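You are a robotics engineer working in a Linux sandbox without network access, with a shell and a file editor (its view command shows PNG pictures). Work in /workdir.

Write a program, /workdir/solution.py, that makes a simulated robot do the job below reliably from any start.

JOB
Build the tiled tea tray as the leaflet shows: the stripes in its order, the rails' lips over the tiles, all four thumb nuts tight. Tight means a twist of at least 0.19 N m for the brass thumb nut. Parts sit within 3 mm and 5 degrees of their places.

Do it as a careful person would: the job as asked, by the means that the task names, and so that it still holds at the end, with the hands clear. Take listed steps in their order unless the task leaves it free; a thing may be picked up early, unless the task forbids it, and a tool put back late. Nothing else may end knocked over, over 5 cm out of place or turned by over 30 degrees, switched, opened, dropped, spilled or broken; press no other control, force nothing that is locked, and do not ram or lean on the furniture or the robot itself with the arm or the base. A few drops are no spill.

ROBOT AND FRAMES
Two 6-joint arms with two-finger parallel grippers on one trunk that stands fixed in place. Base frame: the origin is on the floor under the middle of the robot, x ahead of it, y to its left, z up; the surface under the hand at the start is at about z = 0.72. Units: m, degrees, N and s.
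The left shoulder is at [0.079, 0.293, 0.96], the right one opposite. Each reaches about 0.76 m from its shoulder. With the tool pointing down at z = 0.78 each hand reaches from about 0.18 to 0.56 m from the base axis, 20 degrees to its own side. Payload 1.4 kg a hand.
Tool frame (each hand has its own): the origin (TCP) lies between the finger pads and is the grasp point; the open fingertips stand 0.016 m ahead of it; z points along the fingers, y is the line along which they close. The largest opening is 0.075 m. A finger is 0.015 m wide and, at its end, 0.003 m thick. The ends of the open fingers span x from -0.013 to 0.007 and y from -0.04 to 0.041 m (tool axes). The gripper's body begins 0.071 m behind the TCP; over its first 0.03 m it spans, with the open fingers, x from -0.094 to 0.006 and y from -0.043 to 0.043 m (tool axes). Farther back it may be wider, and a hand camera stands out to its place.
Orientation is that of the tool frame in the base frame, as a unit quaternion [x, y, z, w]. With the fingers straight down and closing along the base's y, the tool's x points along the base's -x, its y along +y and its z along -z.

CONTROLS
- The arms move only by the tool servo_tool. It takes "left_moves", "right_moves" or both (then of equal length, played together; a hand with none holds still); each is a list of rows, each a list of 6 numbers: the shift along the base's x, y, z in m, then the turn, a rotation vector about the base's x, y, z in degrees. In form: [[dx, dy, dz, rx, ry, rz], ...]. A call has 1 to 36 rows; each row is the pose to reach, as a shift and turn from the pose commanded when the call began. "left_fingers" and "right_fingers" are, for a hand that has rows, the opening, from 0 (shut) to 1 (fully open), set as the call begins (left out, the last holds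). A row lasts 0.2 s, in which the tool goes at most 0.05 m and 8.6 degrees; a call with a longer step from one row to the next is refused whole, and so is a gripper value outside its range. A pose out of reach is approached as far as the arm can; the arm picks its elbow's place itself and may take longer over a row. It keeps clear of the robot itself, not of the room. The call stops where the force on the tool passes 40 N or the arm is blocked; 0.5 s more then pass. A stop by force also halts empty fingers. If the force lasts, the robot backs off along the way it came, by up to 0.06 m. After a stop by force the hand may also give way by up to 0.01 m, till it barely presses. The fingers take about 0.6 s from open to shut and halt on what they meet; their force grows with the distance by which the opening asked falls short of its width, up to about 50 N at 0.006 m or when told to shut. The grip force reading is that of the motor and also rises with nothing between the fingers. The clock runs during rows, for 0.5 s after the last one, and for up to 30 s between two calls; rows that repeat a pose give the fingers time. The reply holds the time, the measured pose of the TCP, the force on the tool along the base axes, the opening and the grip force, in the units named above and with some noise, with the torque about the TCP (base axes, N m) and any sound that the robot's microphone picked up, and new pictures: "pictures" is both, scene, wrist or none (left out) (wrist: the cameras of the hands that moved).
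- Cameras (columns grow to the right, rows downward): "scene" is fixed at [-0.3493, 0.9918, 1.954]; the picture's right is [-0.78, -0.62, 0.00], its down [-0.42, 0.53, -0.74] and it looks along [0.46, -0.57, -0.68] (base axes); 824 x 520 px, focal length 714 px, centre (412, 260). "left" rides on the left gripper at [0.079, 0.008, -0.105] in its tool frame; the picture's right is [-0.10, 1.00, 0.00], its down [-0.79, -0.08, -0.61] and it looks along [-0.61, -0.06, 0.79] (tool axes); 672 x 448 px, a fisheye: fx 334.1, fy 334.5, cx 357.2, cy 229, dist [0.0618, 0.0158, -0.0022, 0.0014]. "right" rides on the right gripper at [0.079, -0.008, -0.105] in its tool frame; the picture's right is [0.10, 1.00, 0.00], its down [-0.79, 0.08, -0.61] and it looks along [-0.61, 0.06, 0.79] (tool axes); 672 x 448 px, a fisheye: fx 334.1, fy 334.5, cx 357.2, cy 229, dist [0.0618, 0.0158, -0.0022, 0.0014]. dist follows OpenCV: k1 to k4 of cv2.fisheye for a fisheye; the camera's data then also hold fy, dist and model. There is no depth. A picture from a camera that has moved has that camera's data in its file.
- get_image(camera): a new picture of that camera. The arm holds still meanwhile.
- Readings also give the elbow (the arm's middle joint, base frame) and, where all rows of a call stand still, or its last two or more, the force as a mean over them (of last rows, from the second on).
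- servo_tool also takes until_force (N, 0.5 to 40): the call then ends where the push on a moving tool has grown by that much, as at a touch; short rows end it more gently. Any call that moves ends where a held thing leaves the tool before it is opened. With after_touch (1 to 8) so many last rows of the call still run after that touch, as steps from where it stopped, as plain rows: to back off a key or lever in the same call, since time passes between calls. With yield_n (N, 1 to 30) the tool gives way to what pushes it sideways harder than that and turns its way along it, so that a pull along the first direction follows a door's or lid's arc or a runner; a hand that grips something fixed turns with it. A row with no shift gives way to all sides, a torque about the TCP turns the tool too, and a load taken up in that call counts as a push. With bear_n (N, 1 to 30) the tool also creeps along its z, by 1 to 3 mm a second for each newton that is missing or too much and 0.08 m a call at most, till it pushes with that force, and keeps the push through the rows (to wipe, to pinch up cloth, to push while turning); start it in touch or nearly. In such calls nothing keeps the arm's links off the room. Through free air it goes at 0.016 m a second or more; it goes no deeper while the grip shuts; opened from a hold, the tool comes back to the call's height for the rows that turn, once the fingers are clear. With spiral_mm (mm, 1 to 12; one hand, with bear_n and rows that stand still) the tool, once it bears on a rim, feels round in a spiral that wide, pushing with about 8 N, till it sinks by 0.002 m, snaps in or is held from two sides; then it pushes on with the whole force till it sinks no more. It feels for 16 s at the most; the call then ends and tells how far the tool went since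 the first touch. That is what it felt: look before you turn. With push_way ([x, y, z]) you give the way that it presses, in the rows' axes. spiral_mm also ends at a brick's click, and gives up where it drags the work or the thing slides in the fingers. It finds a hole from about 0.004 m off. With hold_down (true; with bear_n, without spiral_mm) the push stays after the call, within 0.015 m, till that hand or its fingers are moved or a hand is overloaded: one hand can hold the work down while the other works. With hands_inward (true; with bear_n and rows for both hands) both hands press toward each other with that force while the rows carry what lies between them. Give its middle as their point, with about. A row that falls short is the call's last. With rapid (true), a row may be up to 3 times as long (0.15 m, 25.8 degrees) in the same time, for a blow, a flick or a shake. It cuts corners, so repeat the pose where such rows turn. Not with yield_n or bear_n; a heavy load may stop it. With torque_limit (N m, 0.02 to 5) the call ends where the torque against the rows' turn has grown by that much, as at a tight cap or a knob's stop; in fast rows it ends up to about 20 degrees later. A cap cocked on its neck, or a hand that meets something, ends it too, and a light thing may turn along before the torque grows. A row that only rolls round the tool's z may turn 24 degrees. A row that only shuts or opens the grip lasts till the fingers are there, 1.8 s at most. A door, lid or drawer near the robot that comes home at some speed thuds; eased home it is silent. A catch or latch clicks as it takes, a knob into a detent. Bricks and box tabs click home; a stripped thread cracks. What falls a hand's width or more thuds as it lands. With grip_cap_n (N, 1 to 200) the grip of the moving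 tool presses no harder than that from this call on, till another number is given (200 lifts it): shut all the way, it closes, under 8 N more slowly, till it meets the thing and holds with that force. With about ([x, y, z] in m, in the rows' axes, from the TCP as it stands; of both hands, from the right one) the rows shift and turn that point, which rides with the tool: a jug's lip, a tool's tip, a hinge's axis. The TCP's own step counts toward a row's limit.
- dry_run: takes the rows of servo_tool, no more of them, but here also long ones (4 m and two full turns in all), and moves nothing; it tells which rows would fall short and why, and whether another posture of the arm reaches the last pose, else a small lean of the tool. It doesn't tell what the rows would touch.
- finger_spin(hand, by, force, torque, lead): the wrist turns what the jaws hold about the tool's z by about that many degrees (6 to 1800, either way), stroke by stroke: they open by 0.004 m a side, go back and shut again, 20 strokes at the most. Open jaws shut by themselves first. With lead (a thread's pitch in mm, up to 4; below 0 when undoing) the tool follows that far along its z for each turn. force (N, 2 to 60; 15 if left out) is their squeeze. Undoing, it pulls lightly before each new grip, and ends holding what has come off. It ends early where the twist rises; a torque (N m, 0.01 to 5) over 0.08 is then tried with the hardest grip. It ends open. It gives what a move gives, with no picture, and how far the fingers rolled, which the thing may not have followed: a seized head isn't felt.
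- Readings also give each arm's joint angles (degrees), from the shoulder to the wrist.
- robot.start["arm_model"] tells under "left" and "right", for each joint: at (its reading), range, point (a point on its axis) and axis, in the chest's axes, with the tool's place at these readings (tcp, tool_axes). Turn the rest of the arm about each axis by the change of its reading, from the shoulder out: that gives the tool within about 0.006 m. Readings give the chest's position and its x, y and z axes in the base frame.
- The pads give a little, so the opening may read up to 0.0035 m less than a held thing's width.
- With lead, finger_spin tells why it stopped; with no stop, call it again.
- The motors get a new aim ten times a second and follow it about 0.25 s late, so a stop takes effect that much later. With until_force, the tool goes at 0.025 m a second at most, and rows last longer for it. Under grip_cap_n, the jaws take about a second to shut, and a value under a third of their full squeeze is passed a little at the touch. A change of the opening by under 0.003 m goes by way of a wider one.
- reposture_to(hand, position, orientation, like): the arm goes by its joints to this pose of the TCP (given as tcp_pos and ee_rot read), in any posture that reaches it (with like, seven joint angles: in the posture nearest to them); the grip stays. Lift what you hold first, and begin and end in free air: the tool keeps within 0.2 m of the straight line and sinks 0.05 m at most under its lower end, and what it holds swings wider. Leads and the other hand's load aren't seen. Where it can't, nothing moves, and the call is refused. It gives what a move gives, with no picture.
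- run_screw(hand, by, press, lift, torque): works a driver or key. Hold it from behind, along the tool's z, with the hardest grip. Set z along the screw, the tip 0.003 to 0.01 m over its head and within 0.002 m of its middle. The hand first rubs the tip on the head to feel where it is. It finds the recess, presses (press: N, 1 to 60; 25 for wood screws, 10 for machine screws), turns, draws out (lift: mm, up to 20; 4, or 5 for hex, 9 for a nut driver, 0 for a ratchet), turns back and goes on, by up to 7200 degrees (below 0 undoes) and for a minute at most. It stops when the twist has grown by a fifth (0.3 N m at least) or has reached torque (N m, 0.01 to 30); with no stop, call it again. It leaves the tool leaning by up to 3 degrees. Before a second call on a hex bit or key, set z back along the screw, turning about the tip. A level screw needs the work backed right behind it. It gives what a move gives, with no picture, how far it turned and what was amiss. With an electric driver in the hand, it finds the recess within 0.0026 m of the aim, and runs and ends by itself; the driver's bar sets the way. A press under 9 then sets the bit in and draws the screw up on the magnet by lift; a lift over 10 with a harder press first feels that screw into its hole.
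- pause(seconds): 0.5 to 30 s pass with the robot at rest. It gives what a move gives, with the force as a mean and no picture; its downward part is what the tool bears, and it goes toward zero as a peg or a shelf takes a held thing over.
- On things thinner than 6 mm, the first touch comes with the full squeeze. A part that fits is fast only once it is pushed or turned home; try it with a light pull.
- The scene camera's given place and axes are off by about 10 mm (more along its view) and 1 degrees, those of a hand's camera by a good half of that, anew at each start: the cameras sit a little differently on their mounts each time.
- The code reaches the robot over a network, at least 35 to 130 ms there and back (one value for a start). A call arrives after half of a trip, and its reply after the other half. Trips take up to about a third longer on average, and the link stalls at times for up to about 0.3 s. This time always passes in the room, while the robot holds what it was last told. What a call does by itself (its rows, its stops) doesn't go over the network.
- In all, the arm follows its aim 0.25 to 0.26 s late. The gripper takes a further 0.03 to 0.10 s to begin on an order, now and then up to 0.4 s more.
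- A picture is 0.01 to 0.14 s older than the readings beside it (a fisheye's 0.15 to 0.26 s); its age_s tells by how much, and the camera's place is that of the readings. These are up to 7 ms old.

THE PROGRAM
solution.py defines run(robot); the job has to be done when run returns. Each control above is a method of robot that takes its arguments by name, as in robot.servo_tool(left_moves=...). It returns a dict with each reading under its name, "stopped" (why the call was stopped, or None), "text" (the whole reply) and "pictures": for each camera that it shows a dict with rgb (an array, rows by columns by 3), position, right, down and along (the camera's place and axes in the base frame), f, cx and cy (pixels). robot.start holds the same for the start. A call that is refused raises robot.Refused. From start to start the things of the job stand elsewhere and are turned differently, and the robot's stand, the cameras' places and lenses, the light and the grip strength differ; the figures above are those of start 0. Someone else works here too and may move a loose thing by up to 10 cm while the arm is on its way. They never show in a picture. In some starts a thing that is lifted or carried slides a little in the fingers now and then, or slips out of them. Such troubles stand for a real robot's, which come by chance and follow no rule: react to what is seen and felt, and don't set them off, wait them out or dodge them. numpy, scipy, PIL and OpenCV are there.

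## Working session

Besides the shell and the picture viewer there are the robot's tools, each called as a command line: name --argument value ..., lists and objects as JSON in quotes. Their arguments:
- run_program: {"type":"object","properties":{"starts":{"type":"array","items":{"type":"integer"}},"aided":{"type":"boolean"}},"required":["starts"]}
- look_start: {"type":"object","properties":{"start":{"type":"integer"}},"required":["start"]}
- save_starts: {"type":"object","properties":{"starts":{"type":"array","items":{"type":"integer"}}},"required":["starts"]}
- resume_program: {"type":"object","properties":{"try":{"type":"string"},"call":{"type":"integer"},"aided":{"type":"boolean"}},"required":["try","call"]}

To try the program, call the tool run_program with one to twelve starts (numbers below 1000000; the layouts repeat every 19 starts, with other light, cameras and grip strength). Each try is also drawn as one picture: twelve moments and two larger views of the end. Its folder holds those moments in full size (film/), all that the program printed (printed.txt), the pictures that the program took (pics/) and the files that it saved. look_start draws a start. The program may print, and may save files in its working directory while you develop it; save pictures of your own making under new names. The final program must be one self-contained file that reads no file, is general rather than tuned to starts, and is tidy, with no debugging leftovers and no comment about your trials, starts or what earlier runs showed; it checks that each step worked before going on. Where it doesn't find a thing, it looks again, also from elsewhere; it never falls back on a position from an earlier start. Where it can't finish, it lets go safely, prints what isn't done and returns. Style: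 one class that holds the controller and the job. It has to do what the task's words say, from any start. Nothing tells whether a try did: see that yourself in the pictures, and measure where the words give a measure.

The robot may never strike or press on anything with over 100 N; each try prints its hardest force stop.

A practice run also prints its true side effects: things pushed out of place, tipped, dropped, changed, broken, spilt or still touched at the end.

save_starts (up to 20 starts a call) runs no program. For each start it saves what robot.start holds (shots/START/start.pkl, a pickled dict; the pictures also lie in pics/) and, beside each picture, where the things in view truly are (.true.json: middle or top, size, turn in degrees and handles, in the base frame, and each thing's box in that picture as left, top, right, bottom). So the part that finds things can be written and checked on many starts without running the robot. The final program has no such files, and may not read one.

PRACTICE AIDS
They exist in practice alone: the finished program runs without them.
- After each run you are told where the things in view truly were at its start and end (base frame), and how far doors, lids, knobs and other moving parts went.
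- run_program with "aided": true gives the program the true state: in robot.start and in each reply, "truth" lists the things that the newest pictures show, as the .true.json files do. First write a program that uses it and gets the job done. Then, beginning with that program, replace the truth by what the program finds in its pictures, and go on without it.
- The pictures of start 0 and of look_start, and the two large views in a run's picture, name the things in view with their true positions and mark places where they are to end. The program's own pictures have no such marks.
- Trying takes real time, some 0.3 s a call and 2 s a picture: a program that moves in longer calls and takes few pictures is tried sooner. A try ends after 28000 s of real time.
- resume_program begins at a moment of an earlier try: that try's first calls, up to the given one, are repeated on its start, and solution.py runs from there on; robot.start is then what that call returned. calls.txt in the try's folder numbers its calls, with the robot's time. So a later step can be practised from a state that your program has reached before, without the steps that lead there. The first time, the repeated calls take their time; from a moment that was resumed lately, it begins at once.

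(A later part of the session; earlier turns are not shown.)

```bash
cd /workdir; cat src/f_controller.py src/b_kit.py
```

```text
ATTEMPTS, MOST_STROKES, TIGHT = 5, 36, 0.25


class TrayBuilder:
    """The controller of both arms, and the job.  A step that goes wrong raises RuntimeError."""

    def __init__(self, robot):
        self.robot, self.arms, self.workers = robot, {}, []
        self.board, self.parts, self.mats, self.clutter, self.lost = None, [], [], [], None
        for side, way in zip(SIDES, (1, -1)):
            picture = robot.start['pictures'][side]
            arm = Record(side=side, way=way, foot=rigid((0.06, 0.3 * way, robot.start['chest position'][2])),
                         errors=np.zeros(len(ARM_ERRORS)), fix=np.eye(4), sure_fix=np.eye(4),
                         wood=wood_colour(picture), held=None, grip=None, parked=False)
            self.take_readings(arm, robot.start)
            arm.command, arm.mount = arm.read, inverse(arm.read) @ camera_pose(picture)
            self.arms[side] = arm

    # ------------------------------------------------------------ moving

    def take_readings(self, arm, reply):
        arm.read = quaternion_pose(reply[f'{arm.side}_tcp_pos'], reply[f'{arm.side}_ee_rot'])
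        arm.gap, arm.force = reply[f'{arm.side}_finger_gap'], np.array(reply[f'{arm.side}_force'])

    def tool(self, arm):
        """Where the tool truly is."""
        return arm.fix @ true_tool(arm.foot, arm.errors, arm.read)

    def reading_for(self, arm, tool):
        return arm.foot @ forward(joints_for(arm.foot, arm.errors, inverse(arm.fix) @ tool)[0])

    def read_point(self, arm, point):
        """Where a point near the tool is, in the terms of the arm's readings."""
        return apply(arm.read @ inverse(self.tool(arm)), point)

    def room(self, arm, tools):
        """How far, as an angle, the arm stays from its limits at these tool poses."""
        read, true = joints_for(arm.foot, arm.errors, tools)
        return np.min([joint_room(read), joint_room(true), (stand_room(arm.foot, arm.foot @ forward(read)) - 0.003) / 0.07], 0)

    def servo(self, arm, commands, gap=None, picture=False, may_stop=False, **options):
        """Plays commanded poses, in as many calls as they need."""
        if gap is not None:
            options[f'{arm.side}_fingers'] = float(np.clip(gap / 0.075, 0, 1))
        while commands:
            steps = [difference(pose, arm.command) for pose in commands[:36]]
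            count = next((i for i, step in enumerate(steps) if norm(step[3:]) > 172 * DEG), len(steps))
            options[f'{arm.side}_moves'] = [(step / np.repeat([1, DEG], 3)).tolist() for step in steps[:count]]
            if picture and count == len(commands):
                options['pictures'] = 'wrist'
            reply = self.robot.servo_tool(**options)
            self.take_readings(arm, reply)
            arm.command, commands = commands[count - 1], commands[count:]
            lag = difference(arm.read, arm.command)
            if reply['stopped'] or 'out of reach' in reply['text'] and (norm(lag[:3]) > 0.012 or norm(lag[3:]) > 4 * DEG):
                arm.command = arm.read
            if arm.held:
                arm.held.pose = self.tool(arm) @ arm.grip
            dbg_servo(self, arm, reply)  #dbg
            if reply['stopped']:
                if may_stop:
                    break
                raise RuntimeError(f'the {arm.side} hand was stopped')
        return reply

    def move(self, arm, *goals, pace=1.0, rest=1, **options):
        """Takes the tool through true poses, resting so many rows at the last."""
        commands, to_foot = [arm.command], inverse(arm.foot)
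        for goal in goals:
            if self.room(arm, inverse(arm.fix) @ goal) < -6 * DEG:
                raise RuntimeError(f'a place is out of the {arm.side} hand\'s reach')
            rows = path_between(to_foot @ commands[-1], to_foot @ self.reading_for(arm, goal), pace)
            commands += [arm.foot @ row for row in rows + rows[-1:]]
        arm.parked = arm.parked and not goals
        commands = commands[1:-1] + commands[-1:] * rest
        return self.servo(arm, commands, **options)

    def correct(self, arm, goal, **options):
        """Adds to the command most of what the tool still lacks of the goal, against the joints' friction."""
        step = 0.8 * difference(goal, self.tool(arm))
        step /= max(1, norm(step[:3]) / 0.02, norm(step[3:]) / (4 * DEG))
        return self.servo(arm, [nudged(arm.command, step)] * 2, **options)

    def safe_height(self, arm):
        """The height of the TCP at which the hand and its load pass over everything."""
        tops = [apply(thing.pose, thing.boxes[:, 1])[:, 2].max() for thing in self.things() if thing is not arm.held]
        return max(tops, default=TABLE + 0.1) + TIP + (0.028 if arm.held else 0.02)

    def lifted(self, arm, pose, height):
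        """The pose raised to that height, and drawn in as far as the arm needs for it."""
        pose = raised(pose, max(height - pose[2, 3], 0))
        inward = unit(np.r_[arm.foot[:2, 3] - pose[:2, 3], 0])
        options = np.array([rigid(inward * distance) @ pose for distance in np.arange(0, 0.15, 0.005)])
        return options[np.argmax(self.room(arm, options) > -2 * DEG)]

    def travel(self, arm, goal, **options):
        """Goes up, across and down to the goal, with the other arm out of the way.  An unusual lag
        there is allowed for from then on."""
        for other in self.arms.values():
            if other is not arm:
                self.park(other)
        here, height = self.tool(arm), self.safe_height(arm)
        if norm(difference(goal, here)[:2]) > 0.08:
            arm.fix = np.eye(4)
            here = self.tool(arm)
        reply = self.move(arm, self.lifted(arm, here, height), self.lifted(arm, goal, height), goal, **options)
        lag, usual = difference(arm.read, arm.command), np.repeat([1.5 * MM, 0.4 * DEG], 3)
        arm.command = nudged(arm.command, 0.8 * (lag - np.clip(lag, -usual, usual)))
        return reply

    def park(self, arm):
        if not arm.parked:
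            azimuth, height = arm.way * 42 * DEG, TABLE + 0.23
            place = arm.foot[:3, 3] + 0.27 * about(2, azimuth)[:3, 0]
            here = self.tool(arm)
            self.move(arm, self.lifted(arm, here, self.safe_height(arm)),
                      tool_pose((*(arm.foot[:2, 3] + (0.27, 0)), height), 0, 10 * DEG),
                      tool_pose((*place[:2], height), azimuth, 10 * DEG))
            arm.parked = True

    def distance(self, arm, pose):
        return norm(pose[:2, 3] - arm.foot[:2, 3])

    def nearest_arm(self, pose):
        return min(self.workers, key=lambda arm: self.distance(arm, pose))

    def remoteness(self, part):
        return self.distance(self.nearest_arm(part.pose), part.pose)

    def things(self):
        return [self.board, *self.parts] if self.board else []

    # ------------------------------------------------------------ surveying

    def viewpoint(self, arm, target, yaw, tilt, distance):
        """A tool pose from which the camera sees the target, turned by yaw from the arm's heading."""
        outward = unit(np.r_[target[:2] - arm.foot[:2, 3], 0])
        for back in np.r_[np.arange(0, 0.3, 0.01), -np.arange(0, 0.3, 0.01)]:
            pose = tool_pose((0, 0, 0), np.arctan2(outward[1], outward[0]) + yaw, tilt)
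            sight = pose[:3, :3] @ (-np.sin(17 * DEG), 0, np.cos(17 * DEG))
            pose[:3, 3] = target - distance * sight - pose[:3, :3] @ arm.mount[:3, 3] - back * outward
            pose[2, 3] = max(pose[2, 3], self.safe_height(arm) + 0.02)
            if self.room(arm, pose) > (3 if arm.errors.any() else 9) * DEG and norm(pose[:2, 3] - arm.foot[:2, 3]) > 0.17:
                return pose
        return None

    def view_of(self, arm, reply):
        tool = self.tool(arm)
        view = make_view(reply['pictures'][arm.side], tool @ arm.mount, arm.wood)
        mask_hand(view, tool, arm.gap)
        return view

    def sight_board(self):
        """Finds the board roughly: in the first pictures, else in new ones from other places."""
        pictures = self.robot.start['pictures']
        views = [make_view(pictures['scene'], camera_pose(pictures['scene']), wood_colour(pictures['scene']))]
        views += [self.view_of(arm, self.robot.start) for arm in self.arms.values()]
        for side, y in (('right', -0.1), ('left', 0.1), ('right', -0.4), ('left', 0.4), (None, None)):
            pose = find_board(views, flat_pose(0.42, 0, 0, 0), (0.33, 0.75))
            if pose is not None:
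                self.board = make_part('board', pose=pose)
                return
            if side:
                arm = self.arms[side]
                goal = self.viewpoint(arm, np.array([0.42, y, TABLE]), 0, 10 * DEG, 0.34)
                views = [self.view_of(arm, self.travel(arm, goal, rest=3, picture=True))]
        raise RuntimeError('the board is not to be seen')

    def photograph(self, arm, targets, gap):
        """Pictures of (place on the board's plane, yaw, tilt, distance), each with its readings."""
        shots = []
        for place, yaw, tilt, distance in targets:
            goal = self.viewpoint(arm, apply(self.board.pose, (*place, 0)), yaw * DEG, tilt * DEG, distance)
            if goal is not None:
                reply = self.travel(arm, goal, rest=3, gap=gap, picture=True)
                shots.append(Record(arm=arm, read=arm.read, gap=arm.gap, weight=None,
                                    picture=reply['pictures'][arm.side]))
        return shots

    def develop(self, shot):
        arm = shot.arm
        tool = true_tool(arm.foot, arm.errors, shot.read)
        view = make_view(shot.picture, tool @ arm.mount, arm.wood)
        mask_hand(view, tool, shot.gap)
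        return view

    def calibrate(self, arm, sightings):
        """Measures where the arm's camera sits and how its readings err, on pictures of the board."""
        shots = self.photograph(arm, [((0, 0), arm.way * yaw, tilt, distance) for yaw, tilt, distance in (
            (0, 10, 0.34), (50, 15, 0.31), (90, 8, 0.28), (20, 32, 0.31), (-10, 3, 0.25), (-45, 12, 0.29),
            (-85, 25, 0.29))], 0.075)
        arm.wood = np.median([wood_colour(shot.picture) for shot in shots], 0)
        mean = dict(shots[0].picture, rgb=np.mean([shot.picture['rgb'] for shot in shots], 0, np.float32))
        arm.mount, share = fit_mount(make_view(mean, arm.mount, arm.wood), np.mean([shot.gap for shot in shots]))
        dbg('mount', arm.side, share)  #dbg
        for spread in (1.0, 0.3, 1.5):
            self.sight(shots, sightings, spread)
        return sum(shot.weight is not None for shot in shots) >= 4 and share > 0.5

    def sight(self, shots, sightings, spread):
        """Adds those shots to the sightings in which the board can be made out."""
        for shot in shots:
            if shot.weight is None:
                view = self.develop(shot)
                weight, clear = lock_on_board(view, self.board, spread * freedom_of(25, 25, 25, 4, 4, 4))
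                dbg('lock', shot.arm.side, clear)  #dbg
                if clear > 0.6:
                    shot.on_board, shot.weight = inverse(self.board.pose) @ view.pose, weight
                    sightings.append(shot)
                    self.fit_errors(sightings)

    def fit_errors(self, sightings):
        """Fits both arms' errors and the board's place to the cameras' poses as seen on the board."""
        size, origin = len(ARM_ERRORS), self.board.pose
        scatter = np.diag(np.repeat([0.6 * MM, 0.15 * DEG], 3) ** 2)

        def board_at(x):
            return nudged(origin, np.r_[x[-3:-1], 0, 0, 0, x[-1]])

        def misfit(x, shot):
            errors = x[:size] if shot.arm.side == 'left' else x[size:-3]
            return difference(board_at(x) @ shot.on_board, true_tool(shot.arm.foot, errors, shot.read) @ shot.arm.mount)

        x = np.r_[self.arms['left'].errors, self.arms['right'].errors, 0, 0, 0]
        spread = np.r_[ARM_ERRORS, ARM_ERRORS, 0.05, 0.05, 0.2]
        for shot in sightings:
            if len(sightings) < 4 or not hasattr(shot, 'slopes'):
                base = misfit(x, shot)
                shot.slopes = np.array([base - misfit(x + step, shot) for step in 1e-5 * np.eye(len(x))]).T / 1e-5
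        for _ in range(3):
            information, pull = np.diag(spread ** -2), -x / spread ** 2
            for shot in sightings:
                weight, off = np.linalg.inv(np.linalg.inv(shot.weight) + scatter), misfit(x, shot)
                weight /= np.sqrt(1 + off @ weight @ off / 25)
                information += shot.slopes.T @ weight @ shot.slopes
                pull += shot.slopes.T @ weight @ off
            x = x + np.linalg.solve(information, pull)
        self.arms['left'].errors, self.arms['right'].errors, self.board.pose = x[:size], x[size:-3], board_at(x)
        dbg_fit(np.array([misfit(x, shot) for shot in sightings]))  #dbg

    def survey(self):
        """Calibrates the arms on the board, then finds the mats and the kit's parts around it."""
        self.sight_board()
        self.workers = [arm for arm in self.arms.values() if self.distance(arm, self.board.pose) < 0.68]
        sightings, shots = [], []
        for arm in reversed(self.workers):
            if not self.calibrate(arm, sightings) and not self.calibrate(arm, sightings):
                raise RuntimeError(f'the {arm.side} camera does not make out the board')
            for side in (-arm.way,) if len(self.workers) > 1 else (1, -1):
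                shots += self.photograph(arm, [((side * u, v), side * yaw, 12, 0.29) for u, v, yaw in (
                    (0.10, 0.22, -25), (0.30, 0.20, 30), (0.40, 0.08, -30), (0.36, -0.06, 20), (0.27, -0.08, -20),
                    (0.22, -0.02, 50))], 0)
        dbg_save(self, 'shots', sightings, shots)  #dbg
        self.take_stock(sightings, shots)

    def take_stock(self, sightings, shots):
        """Finds the mats and the parts in the survey's pictures.  The first finds serve to align the
        views, doubtful parts are then found anew, and the calibration is refined."""
        board, everything = self.board, sightings + shots
        self.sight(shots, sightings, 0.3)
        views = [self.develop(shot) for shot in everything]
        for shot, view in zip(everything, views):
            if shot.weight is not None:
                view.pose = board.pose @ shot.on_board
        for index in range(3):
            plan = plan_view(views, board.pose @ rigid((0, 0.11, 0)), (0.64, 0.31))
            self.mats = find_mats(plan)
            self.parts = [part for part in self.parts
                          if clearness(best_views(views, part.pose[:3, 3]), part, []) > 0.68]
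            self.parts += find_parts(views, plan, self.missing(), self.things(), self.mats)
            if index < 2:
                weights = align_views(views, board, self.parts)
            dbg('stock', len(self.parts), 'missing', self.missing())  #dbg
        self.clutter, to_board = find_clutter(plan, board, self.things() + self.mats), inverse(board.pose)
        for shot, view, weight in zip(everything, views, weights):
            shot.on_board, shot.weight = to_board @ view.pose, weight
        self.fit_errors(everything)
        for thing in self.parts + self.mats + self.clutter:
            thing.pose = board.pose @ to_board @ thing.pose
        for part in self.parts:
            settle_part(part, self.others(part))
        return views, plan  #dbg

    def missing(self):
        names = list(KIT)
        for part in self.parts:
            names.remove((part.kind, part.colour))
        return names

# ---------------------------------------------------------------- the kit
# A part's frame has its origin in the middle of its underside, x along its length and z up.
# Colours are log brightness, pink against green and blue against yellow, relative to the table's wood.

COLOURS = {'walnut': (-0.75, 0.17, -0.02), 'mat': (-0.62, -0.24, 0.11), 'brass': (-0.5, -0.43, -0.9),
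           'white': (0.33, 0.04, 0.20), 'beige': (0.08, 0.01, -0.05), 'grey': (-0.02, 0.05, 0.26),
           'black': (-1.05, 0.06, 0.20)}
WIDTHS = {'white': 0.030, 'beige': 0.030, 'grey': 0.016, 'black': 0.016}
STRIPES = ('white', 'grey', 'white', 'black', 'beige', 'black',
           'white', 'grey', 'beige', 'grey', 'white', 'black')  # the leaflet's, left to right
KIT = [('tile', colour) for colour in STRIPES] + [('rail', None)] * 2 + [('bar', None)] * 2 + [('nut', None)] * 4
TILE_LENGTH, TILE_HEIGHT = 0.140, 0.010
POCKET, FLOOR, FRAME_TOP = 0.282, 0.010, 0.013
STUD_U, STUD_V, STUD_TOP, STUD_RADIUS = 0.153, 0.0825, 0.052, 0.0025
STUDS = [(u * STUD_U, v * STUD_V) for u in (-1, 1) for v in (-1, 1)]
RAIL_HEIGHT, BAR_HEIGHT = 0.014, 0.012
NUT_RADIUS, NUT_HEIGHT, NUT_RIM = 0.0128, 0.012, 0.009
MAT_HEIGHT = 0.008
HOLES = {'rail': (-STUD_U, STUD_U), 'bar': (-STUD_V, STUD_V), 'nut': (0.0,)}
CATCH = {'rail': 0.0018, 'bar': 0.0023, 'nut': 0.0013}  # how far off a hole still finds a stud's pointed tip


def polygon(corners, z, drop, colour, group=0):
    """Samples along a face's outline, given anticlockwise, with a wall of that drop below it.

    A row is: point (3), outward normal (3), drop, colour (3), group.  Sides along x are in
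    the given group, sides along y in the next; negative groups are faint edges."""
    corners, rows = np.array(corners, float), []
    for a, b, wall in zip(corners, np.roll(corners, -1, 0), np.broadcast_to(drop, len(corners))):
        length, way = norm(b - a), unit(b - a)
        if length > 0.008:
            for s in np.linspace(0.0025, length - 0.0025, int(max(5, length / 0.008))):
                rows.append([*(a + s * way), z, way[1], -way[0], 0, wall, *COLOURS[colour],
                             group + (abs(way[1]) > 0.7)])
    return np.array(rows)


def rectangle(half_x, half_y, y=0.0):
    return [(-half_x, y - half_y), (half_x, y - half_y), (half_x, y + half_y), (-half_x, y + half_y)]


def circle(x, y, z, radius, drop, colour, group, count=10):
    """Samples on a rim, as polygon() gives them; a negative radius makes it a hole."""
    return np.array([[x + radius * np.cos(a), y + radius * np.sin(a), z, np.cos(a), np.sin(a), 0,
                      drop, *COLOURS[colour], group] for a in np.arange(count) * 2 * np.pi / count])


def box(half_x, half_y, low, high, x=0.0, y=0.0):
    return [(x - half_x, y - half_y, low), (x + half_x, y + half_y, high)]


def make_part(kind, colour=None, pose=None):
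    """A part of the kit, with its outline (for seeing) and its boxes (for hiding and touching).
    Its play is by how many mm its pose may be off."""
    if kind == 'tile':
        size = (TILE_LENGTH, WIDTHS[colour], TILE_HEIGHT)
        outline = [polygon(rectangle(size[0] / 2, size[1] / 2), size[2], size[2], colour)]
        boxes = [box(size[0] / 2, size[1] / 2, 0, size[2])]
    elif kind == 'rail':
        size, end, lip, side = (0.330, 0.023, RAIL_HEIGHT), 0.165, 0.141, 0.0115
        corners = [(-end, -side), (end, -side), (end, side), (lip, side), (lip, side + 0.005),
                   (-lip, side + 0.005), (-lip, side), (-end, side)]
        drops = np.where(np.arange(8) == 4, 0.006, RAIL_HEIGHT)
        outline = [polygon(corners, RAIL_HEIGHT, drops, 'walnut')]
        outline += [circle(x, 0, RAIL_HEIGHT, -0.00355, 0, 'walnut', 2) for x in (-STUD_U, STUD_U)]
        boxes = [box(end, side, 0, RAIL_HEIGHT), box(lip, 0.0025, 0.008, RAIL_HEIGHT, y=side + 0.0025)]
    elif kind == 'bar':
        size = (0.188, 0.023, BAR_HEIGHT)
        outline = [polygon(rectangle(0.094, 0.0115), BAR_HEIGHT, BAR_HEIGHT, 'walnut')]
        outline += [circle(x, 0, BAR_HEIGHT, -0.0039, 0, 'walnut', 2) for x in (-STUD_V, STUD_V)]
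        boxes = [box(0.094, 0.0115, 0, BAR_HEIGHT), box(0.045, 0.004, 0.033, 0.041)]
        boxes += [box(0.004, 0.004, BAR_HEIGHT, 0.041, x=x) for x in (-0.042, 0.042)]
    elif kind == 'nut':
        size = (2 * NUT_RADIUS, 2 * NUT_RADIUS, NUT_HEIGHT)
        outline = [circle(0, 0, NUT_HEIGHT, NUT_RADIUS, NUT_RIM, 'brass', 0, 24),
                   circle(0, 0, NUT_HEIGHT, -0.0029, 0, 'brass', 1, 8)]
        boxes = [box(x * NUT_RADIUS, y * NUT_RADIUS, 0, NUT_HEIGHT) for x, y in ((0.9, 0.42), (0.42, 0.9), (0.7, 0.7))]
    else:
        size = (0.330, 0.188, FRAME_TOP)
        outline = [polygon(rectangle(0.165, 0.094), FRAME_TOP, FRAME_TOP, 'walnut'),
                   polygon(rectangle(0.035, 0.009, y=-0.056), FLOOR + 0.0002, 0, 'white', 2),
                   polygon(rectangle(0.141, 0.071)[::-1], FRAME_TOP, FRAME_TOP - FLOOR, 'walnut', -2)]
        outline += [circle(x, y, STUD_TOP, STUD_RADIUS, 0, 'brass', -1, 12) for x, y in STUDS]
        boxes = [box(0.165, 0.094, 0, FLOOR)]
        boxes += [box(0.165, 0.0115, 0, FRAME_TOP, y=y) for y in (-STUD_V, STUD_V)]
        boxes += [box(0.012, 0.094, 0, FRAME_TOP, x=x) for x in (-STUD_U, STUD_U)]
        boxes += [box(STUD_RADIUS, STUD_RADIUS, FLOOR, STUD_TOP, x, y) for x, y in STUDS]
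    return Record(kind=kind, colour=colour, size=np.array(size), outline=np.vstack(outline),
                  boxes=np.array(boxes), pose=pose, place=None, merit=0.0,
                  play=0.0 if kind == 'board' else 1.5)


def stripe_place(index):
    """A tile's pose on the board; the pocket's slack is shared between the gaps and the two ends."""
    widths = [WIDTHS[colour] for colour in STRIPES]
    u = sum(widths[:index]) + widths[index] / 2 - sum(widths) / 2 + (index - 5.5) * 0.35 * MM
    return flat_pose(u, 0, FLOOR, np.pi / 2)
```

```bash
cd /workdir; cat src/g_handling.py
```

```text
    # ------------------------------------------------------------ looking

    def others(self, *parts):
        """Everything that the hand could meet, apart from those parts."""
        return without(self.things() + self.mats + self.clutter, *parts, *(arm.held for arm in self.arms.values()))

    def over_board(self, pose, margin=0.0):
        return (np.abs(apply(inverse(self.board.pose), pose[:3, 3])[:2]) < self.board.size[:2] / 2 + margin).all()

    def look(self, arm, reply=None, focus=None, at_board=None, firm=False):
        """Corrects the tool's pose on a picture, and measures the held part and the parts nearby.
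        The focus is a part that may lie a few millimetres off; its merit is noted.  A firm look
        keeps close to the last one that wasn't, as it must where the hand's load hides much."""
        reply = reply or self.move(arm, rest=2, picture=True)
        old = self.tool(arm)  #dbg
        arm.fix = arm.sure_fix if firm else np.eye(4)
        view, tool = self.view_of(arm, reply), self.tool(arm)
        if arm.held:
            self.fit_held(arm, view)
            mask_part(view, arm.held)
        if at_board is None:
            at_board = firm or self.over_board(focus.pose if focus else tool, 0.01)
        pivot = np.r_[tool[:2, 3], TABLE + 0.02]
        around = [thing for thing in without(self.things(), arm.held)
                  if norm(thing.pose[:3, 3] - pivot) < 0.2 + thing.size[0] / 2 + (thing is self.board)]
        near = [thing for thing in around if self.over_board(thing.pose) == at_board]
        anchors = [thing for thing in near if thing.play < 0.5 or not at_board]
        freedom = freedom_of(1, 1, 0.4, 0.12, 0.12, 0.15) if firm else freedom_of(2, 2, 1.2, 0.3, 0.3, 0.4)
        camera = movable(view, freedom, pivot)
        share = register(view, anchors, around, freedom, pivot, 8 if firm else 12)
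        if at_board and not firm and share is not None:
            self.follow_board(view, camera[3], share, anchors, around, pivot)
        if focus:
            focus.merit = fit_loose([view], focus, self.others(focus), without(around, focus), 2.0, 12)
            settle_part(focus, self.others(focus))
        unsure = [part for part in near if part.play > 0]
        free = [movable(part, part_freedom(part)) for part in unsure]
        polish([view], near, [camera, *free], without(around, *near), (2.0, 1.3, 1.0))
        for part, _, _, before in free:
            if part is not focus and (part.play < 0.5 or clearness([view], part, without(around, part)) < 0.5):
                part.pose = before
        arm.fix = view.pose @ inverse(true_tool(arm.foot, arm.errors, arm.read) @ arm.mount)
        arm.sure_fix = arm.sure_fix if firm else arm.fix
        if arm.held:
            arm.held.pose = self.tool(arm) @ arm.grip
        dbg_look(self, arm, view, old, focus, around, share, firm)  #dbg
        return view

    def follow_board(self, view, expected, share, anchors, around, pivot):
        """A view that is farther from its expected pose than the arm errs means that the board has slid."""
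        if share < 0.45:
            wide = Record(**dict(vars(view), pose=expected))
            better = register(wide, anchors, around, freedom_of(6, 6, 1.2, 0.3, 0.3, 2), pivot, 30) or 0.0
            dbg('wide register', share, better)  #dbg
            if better > max(share + 0.12, 0.45):
                view.pose, share = wide.pose, better
        if share < 0.3:
            self.lost = self.board
            raise RuntimeError('the board is not where it was')
        step = difference(expected, view.pose, pivot) * (1, 1, 0, 0, 0, 1)
        if share > 0.5 and (norm(step[:2]) > 0.004 or abs(step[5]) > DEG):
            dbg('board slid', mmdeg(step))  #dbg
            slide = nudged(np.eye(4), 0.8 * step, pivot)
            view.pose = slide @ view.pose
            self.shift_board(slide)

    def shift_board(self, motion):
        """Notes that the board has moved, with all that lies on it."""
        for thing in [thing for thing in self.things() if self.over_board(thing.pose)]:
            thing.pose = motion @ thing.pose

    def fit_held(self, arm, view):
        """Measures how the held part sits in the fingers: as it was gripped, or else as it has slid."""
        part, tool = arm.held, self.tool(arm)
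        pivot, turns, tries = apply(tool, (0, 0, TIP - 0.003)), part.kind != 'nut', []
        for grip, slide, swing, reach in ((arm.first_grip, 1.2, 1.0, 9), (arm.grip, 5.0, 5.0, 24)):
            part.pose = tool @ grip
            shift_to_edges([view], part, [], freedom_of(slide, 0.3, 0.4 * slide, 0, swing, 0.4 * turns, axes=part.pose), reach, pivot)
            freedom = freedom_of(1.2, 0.3, 0.5, 0.2, 0.8, 0.4 * turns, axes=part.pose)
            polish([view], [part], [movable(part, freedom, pivot)])
            tries.append((clearness([view], part, []) - 0.08 * len(tries), part.pose))
            if tries[0][0] > 0.65:
                break
        part.merit, part.pose = max(tries, key=lambda attempt: attempt[0])
        arm.grip = inverse(tool) @ part.pose

    # ------------------------------------------------------------ planning

    def strain(self, arm, part, pose, grips, opening=None, turns=None):
        """What each grip costs the arm on the part at that pose (infinite where it can't be had), and
        the best turn of the part for it.  With an opening, the hand must also stay clear of things."""
        turns = symmetries(part) if turns is None else turns
        tools = upright(part, pose) @ turns[:, None] @ grips
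        room = np.minimum(self.room(arm, tools), self.room(arm, raised(tools, HOVER)) + 3 * DEG)
        joints = joints_for(arm.foot, arm.errors, tools)[0]
        costs = np.where(room > 1.5 * DEG, np.maximum(1 - room / (12 * DEG), 0) * 2 + (joints[..., 5] / 2) ** 2, np.inf)
        if part.kind == 'nut':
            costs += 12 * np.abs(tools[..., :3, 1] @ pose[:3, 2])
        if opening is not None:
            open_to = np.isfinite(costs)
            costs[open_to] += np.where(hand_clear(tools[open_to], opening, self.others(part)), 0, np.inf)
        return costs.min(0), turns[costs.argmin(0)]

    def carries(self, arm, part, start, goal, grips, careful=True):
        """The cheapest way for the arm to take the part from one pose to another, or None."""
        opening = grip_width(part) + 2 * PLAY if careful else None
        costs, turns = self.strain(arm, part, start, grips.poses, opening)
        good = np.flatnonzero(np.isfinite(costs))
        if not len(good):
            return None
        more, last = self.strain(arm, part, goal, grips.ends[good], opening and opening - PLAY)
        total = grips.costs[good] + costs[good] + more
        best = total.argmin()
        if np.isinf(total[best]):
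            return None
        return Record(arm=arm, cost=total[best], turn=turns[good[best]], grip=grips.poses[good[best]], last=last[best])

    def cheapest(self, part, start, goal, grips, careful=True):
        plans = [self.carries(arm, part, start, goal, grips, careful) for arm in self.workers]
        return min(filter(None, plans), key=lambda plan: plan.cost, default=None)

    def staging_spots(self, part):
        """Level poses on the board where the part may be put down for a new grip."""
        things, spots = self.others(part), []
        yaws = (0,) if part.kind == 'nut' else np.arange(0, 2 * np.pi / len(symmetries(part)), 15 * DEG)
        for u, v, yaw in itertools.product(np.arange(-0.1, 0.11, 0.025), (-0.035, 0, 0.035), yaws):
            spot = level_spot(part, *apply(self.board.pose, (u, v, 0))[:2], yaw_of(self.board.pose) + yaw, things)
            if spot is not None and spot[2, 3] < TABLE + FLOOR + TILE_HEIGHT + 0.002:
                spots.append(spot)
        return spots

    def plan_carry(self, part, goal):
        """The next carry on the part's way to the goal: there at once, or to a spot for a new grip."""
        grips = grips_on(part)
        square = Record(poses=grips.poses[grips.square], costs=grips.costs[grips.square])
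        square.ends = np.array([dip(pose) @ pose for pose in square.poses]) if part.kind == 'tile' else square.poses
        direct = None if leans(part) else self.cheapest(part, part.pose, goal, square)
        if direct:
            direct.spot = None
            if direct.cost < 4.5:
                return direct
        opening = grip_width(part) + 2 * PLAY
        costs = np.min([self.strain(arm, part, part.pose, grips.poses, opening)[0] for arm in self.workers], 0) + grips.costs
        order = np.argsort(costs)[:min(np.isfinite(costs).sum(), 80)]
        if not len(order):
            return None
        first, routes = Record(poses=grips.poses[order], ends=grips.poses[order], costs=grips.costs[order]), []
        for spot in self.staging_spots(part):
            legs = [self.cheapest(part, part.pose, spot, first, False), self.cheapest(part, spot, goal, square, False)]
            if all(legs):
                routes.append((legs[0].cost + legs[1].cost + 6 * norm((spot - self.board.pose)[:2, 3]), spot))
        for cost, spot in sorted(routes, key=lambda route: route[0])[:20]:
            if direct and direct.cost < cost + 2.5:
                break
            plan = self.cheapest(part, part.pose, spot, first)
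            if plan and self.cheapest(part, spot, goal, square):
                plan.spot = spot
                return plan
        return direct

    # ------------------------------------------------------------ picking and putting

    def hover(self, part, plan):
        """Brings the open hand over the part and measures it.  Tells whether the plan still holds."""
        before, goal = part.pose, raised(upright(part, part.pose) @ plan.turn @ plan.grip, HOVER)
        self.look(plan.arm, self.travel(plan.arm, goal, gap=grip_width(part) + 2 * PLAY, rest=3, picture=True), part)
        if part.merit < 0.35:
            self.lost = part
            raise RuntimeError(f'the {part.kind} is not where it was')
        step = difference(part.pose, before)
        if part.kind == 'nut':
            return norm(step[:3]) < 0.007 and (plan.spot is not None or not leans(part))
        return norm(step[:3]) < 0.007 and norm(step[3:]) < 8 * DEG

    def pick(self, part, plan):
        """Grips the part below the hand as planned, and lifts it clear."""
        part.pose = upright(part, part.pose)
        arm, width, grasp = plan.arm, grip_width(part), part.pose @ plan.turn @ plan.grip
        self.move(arm, raised(grasp, 0.012), grasp, pace=0.4, rest=2)
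        for _ in range(3):
            step = difference(grasp, self.tool(arm))
            if norm(step[:2]) < 0.0015 and abs(step[2]) < 0.0006:
                break
            self.correct(arm, grasp)
        self.move(arm, gap=0, rest=3)
        dbg('gripped', name_of(part), 'gap', arm.gap / MM, 'of', width / MM)  #dbg
        if not width - 0.004 < arm.gap < width + 0.012:
            self.lost = part
            raise RuntimeError(f'the fingers missed the {part.kind}')
        planned = inverse(plan.turn @ plan.grip)
        arm.first_grip = nudged(planned, difference(inverse(self.tool(arm)) @ part.pose, planned) * (1, 0, 1, 0, 1, 0))
        arm.held, arm.grip, part.place, part.play = part, arm.first_grip, None, 1.5
        self.move(arm, raised(self.tool(arm), 0.015), pace=0.25)

    def offer(self, arm, place, height=0.0):
        """The tool's pose that holds the part so high over a place on the board."""
        return raised(self.board.pose @ place @ inverse(arm.grip), height)

    def miss(self, part, place, height=0.0):
        """How far a part is from so high over its place: shifts and turns along its own axes."""
        return difference(inverse(raised(self.board.pose @ place, height)) @ part.pose, np.eye(4))

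    def bring(self, arm, place, height):
        """Carries the held part to so high over the place, and looks."""
        self.look(arm, self.travel(arm, self.offer(arm, place, height), rest=3, picture=True), at_board=True)
        if arm.held.merit < 0.25:
            raise RuntimeError(f'the {arm.held.kind} sits askew in the fingers')

    def hold_at(self, arm, place, height, pace=0.3):
        """Takes the held part a short way, to so high over the place, and looks."""
        self.look(arm, self.move(arm, self.offer(arm, place, height), pace=pace, rest=3, picture=True), firm=True)

    def line_up(self, arm, place, height, tolerances, tries=6):
        """Brings the held part from nearly to just so high over the place: along, across and up."""
        lever = arm.held.size[0] / 2 * (arm.held.kind != 'nut')
        for index in range(tries):
            off = np.abs(self.miss(arm.held, place, height))
            dbg('line_up', mmdeg(self.miss(arm.held, place, height)))  #dbg
            if (off[:3] + lever * np.array([0, 0.7 * off[5], 0.5 * off[4]]) < np.multiply(tolerances, MM + index * MM / 7)).all():
                return
            self.look(arm, self.correct(arm, self.offer(arm, place, height), picture=True), firm=True)

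    def release(self, arm, place, play=PLAY, rise=HOVER):
        """Lets go over the place, lifts the hand and measures where the part has come to lie."""
        part, arm.held = arm.held, None
        self.move(arm, gap=grip_width(part) + 2 * play, rest=2)
        part.pose = flat_pose(*part.pose[:2, 3], TABLE + place[2, 3], yaw_of(part.pose))
        here = self.tool(arm)
        reply = self.move(arm, raised(here, 0.008), self.lifted(arm, here, here[2, 3] + rise), pace=0.5, rest=3, picture=True)
        self.look(arm, reply, part, at_board=True)

    def stage(self, arm, place):
        """Lays the held part down on the board; it is let go a little higher if its pose is in doubt."""
        self.look(arm, self.travel(arm, self.offer(arm, place, 0.018), rest=3, picture=True), at_board=True)
        doubt = arm.held.kind == 'nut' or arm.held.merit < 0.3 or self.room(arm, self.offer(arm, place)) < 0
        if doubt:
            arm.grip = arm.first_grip
        self.move(arm, self.offer(arm, place, 0.003 if doubt else 0.0005), pace=0.2, rest=2, may_stop=True)
        self.release(arm, place)

    def advance(self, part, place, height):
        """One step toward holding the part so high over its place on the board.  If it is the last,
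        returns the arm and the place, turned as the part will lie."""
        plan = self.plan_carry(part, raised(self.board.pose @ place, height))
        if plan and self.hover(part, plan):
            dbg_plan(part, plan)  #dbg
            turn = plan.last @ inverse(plan.turn)
            self.pick(part, plan)
            if plan.spot is None:
                return plan.arm, place @ turn
            self.stage(plan.arm, inverse(self.board.pose) @ plan.spot @ turn)
        elif not plan and not self.rake(part):
            around = apply(part.pose, footprint(part, 0.035))
            in_the_way = [other for other in self.parts if other.place is None and other.kind == part.kind
                          and self.remoteness(other) < self.remoteness(part) and ground_height(around, [other]).max() > TABLE]
            if not in_the_way:
                self.lost = part
                raise RuntimeError(f'the {part.kind} is out of reach')
            holding = self.advance(in_the_way[0], place, height)
            if holding:
                self.put_aside(holding[0])
        return None

    def fetch(self, name, place, height=0.0):
        """Gets a part of that kind and colour into a hand, as advance() tells it."""
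        for _ in range(10):
            holding = self.advance(self.choose(*name), place, height)
            if holding:
                return holding
        raise RuntimeError(f'no grip on the {name[0]} serves')

    # ------------------------------------------------------------ pushing

    def ease(self, part, pose, grips):
        """How far from its limits an arm stays in the best grip that it has room for on the part there."""
        tools = (upright(part, pose) @ symmetries(part)[:, None] @ grips).reshape(-1, 4, 4)
        room = np.max([self.room(arm, tools) for arm in self.workers], 0)
        best = np.argsort(-room)[:150]
        clear = hand_clear(tools[best], grip_width(part) + 2 * PLAY, self.others(part))
        return min(room[best[clear]].max(initial=-np.pi), 20 * DEG)

    def rake(self, part):
        """Makes the first of one or two pushes after which the part can be gripped, if there are such."""
        grips, things = grips_on(part).poses, self.others(part)
        needed = max(self.ease(part, part.pose, grips), 0) + 2 * DEG
        firsts = [push for push in pushes_on(part, part.pose, things) if self.plan_push(part, *push.stroke)]
        for routes in (([first] for first in firsts),
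                       ([first, second] for first in firsts for second in pushes_on(part, first.pose, things))):
            rated = [(self.ease(part, route[-1].pose, grips) - sum(0.5 * push.stroke[2] for push in route), route)
                     for route in routes]
            for merit, route in sorted(rated, key=lambda pair: -pair[0]):
                if merit > needed and self.plan_push(part, *route[-1].stroke):
                    dbg('RAKE', name_of(part), where(part.pose), 'ease', merit / DEG, *[where(push.pose) for push in route])  #dbg
                    self.push(part, *route[0].stroke)
                    part.pose = route[0].pose
                    self.find_again(part)
                    return True
        return False

    def plan_push(self, part, point, way, distance, tip_height):
        """The cheapest arm and tool pose with which to push the part from that point, or None."""
        poses, costs = push_poses(part, point, way, tip_height)
        path = [rigid(way * along + UP * up) for along, up in ((-PLAY, 0), (distance, 0), (distance / 2, 0), (-PLAY, 0.016))]
        plans = []
        for arm in self.workers:
            room = np.min([self.room(arm, shift @ poses) for shift in path], 0)
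            total = np.where(room > DEG, costs + 2 * np.maximum(1 - room / (12 * DEG), 0), np.inf)
            good = np.argsort(total)[:min(40, np.isfinite(total).sum())]
            for shift in path[:3]:
                good = good[hand_clear(shift @ poses[good], 0.0, self.others(part))]
            plans += [Record(arm=arm, pose=poses[index], cost=total[index]) for index in good[:1]]
        return min(plans, key=lambda plan: plan.cost, default=None)

    def push(self, part, point, way, distance, tip_height):
        """Pushes a part with the shut fingers; the point is on its upper edge."""
        plan = self.plan_push(part, point, way, distance, tip_height)
        if plan is None:
            raise RuntimeError(f'the fingers can not get at the {part.kind}')
        arm, seen = plan.arm, part.pose
        dbg('PUSH', name_of(part), arm.side, point * 1000, way, distance / MM, 'cost', plan.cost)  #dbg

        def at(along, up=0.0):
            moved = (apply(part.pose @ inverse(seen), point) - point) * (1, 1, 0)
            return rigid(moved + way * along + UP * up) @ plan.pose

        self.look(arm, self.travel(arm, at(-PLAY, 0.016), gap=0, rest=3, picture=True), part)
        self.move(arm, at(-PLAY), pace=0.25, rest=2)
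        self.correct(arm, at(-PLAY))
        self.move(arm, at(distance), pace=0.15, rest=2)
        self.correct(arm, at(distance))
        self.move(arm, at(distance - 0.004), at(distance - 0.006, 0.016), pace=0.3)
        return arm
```

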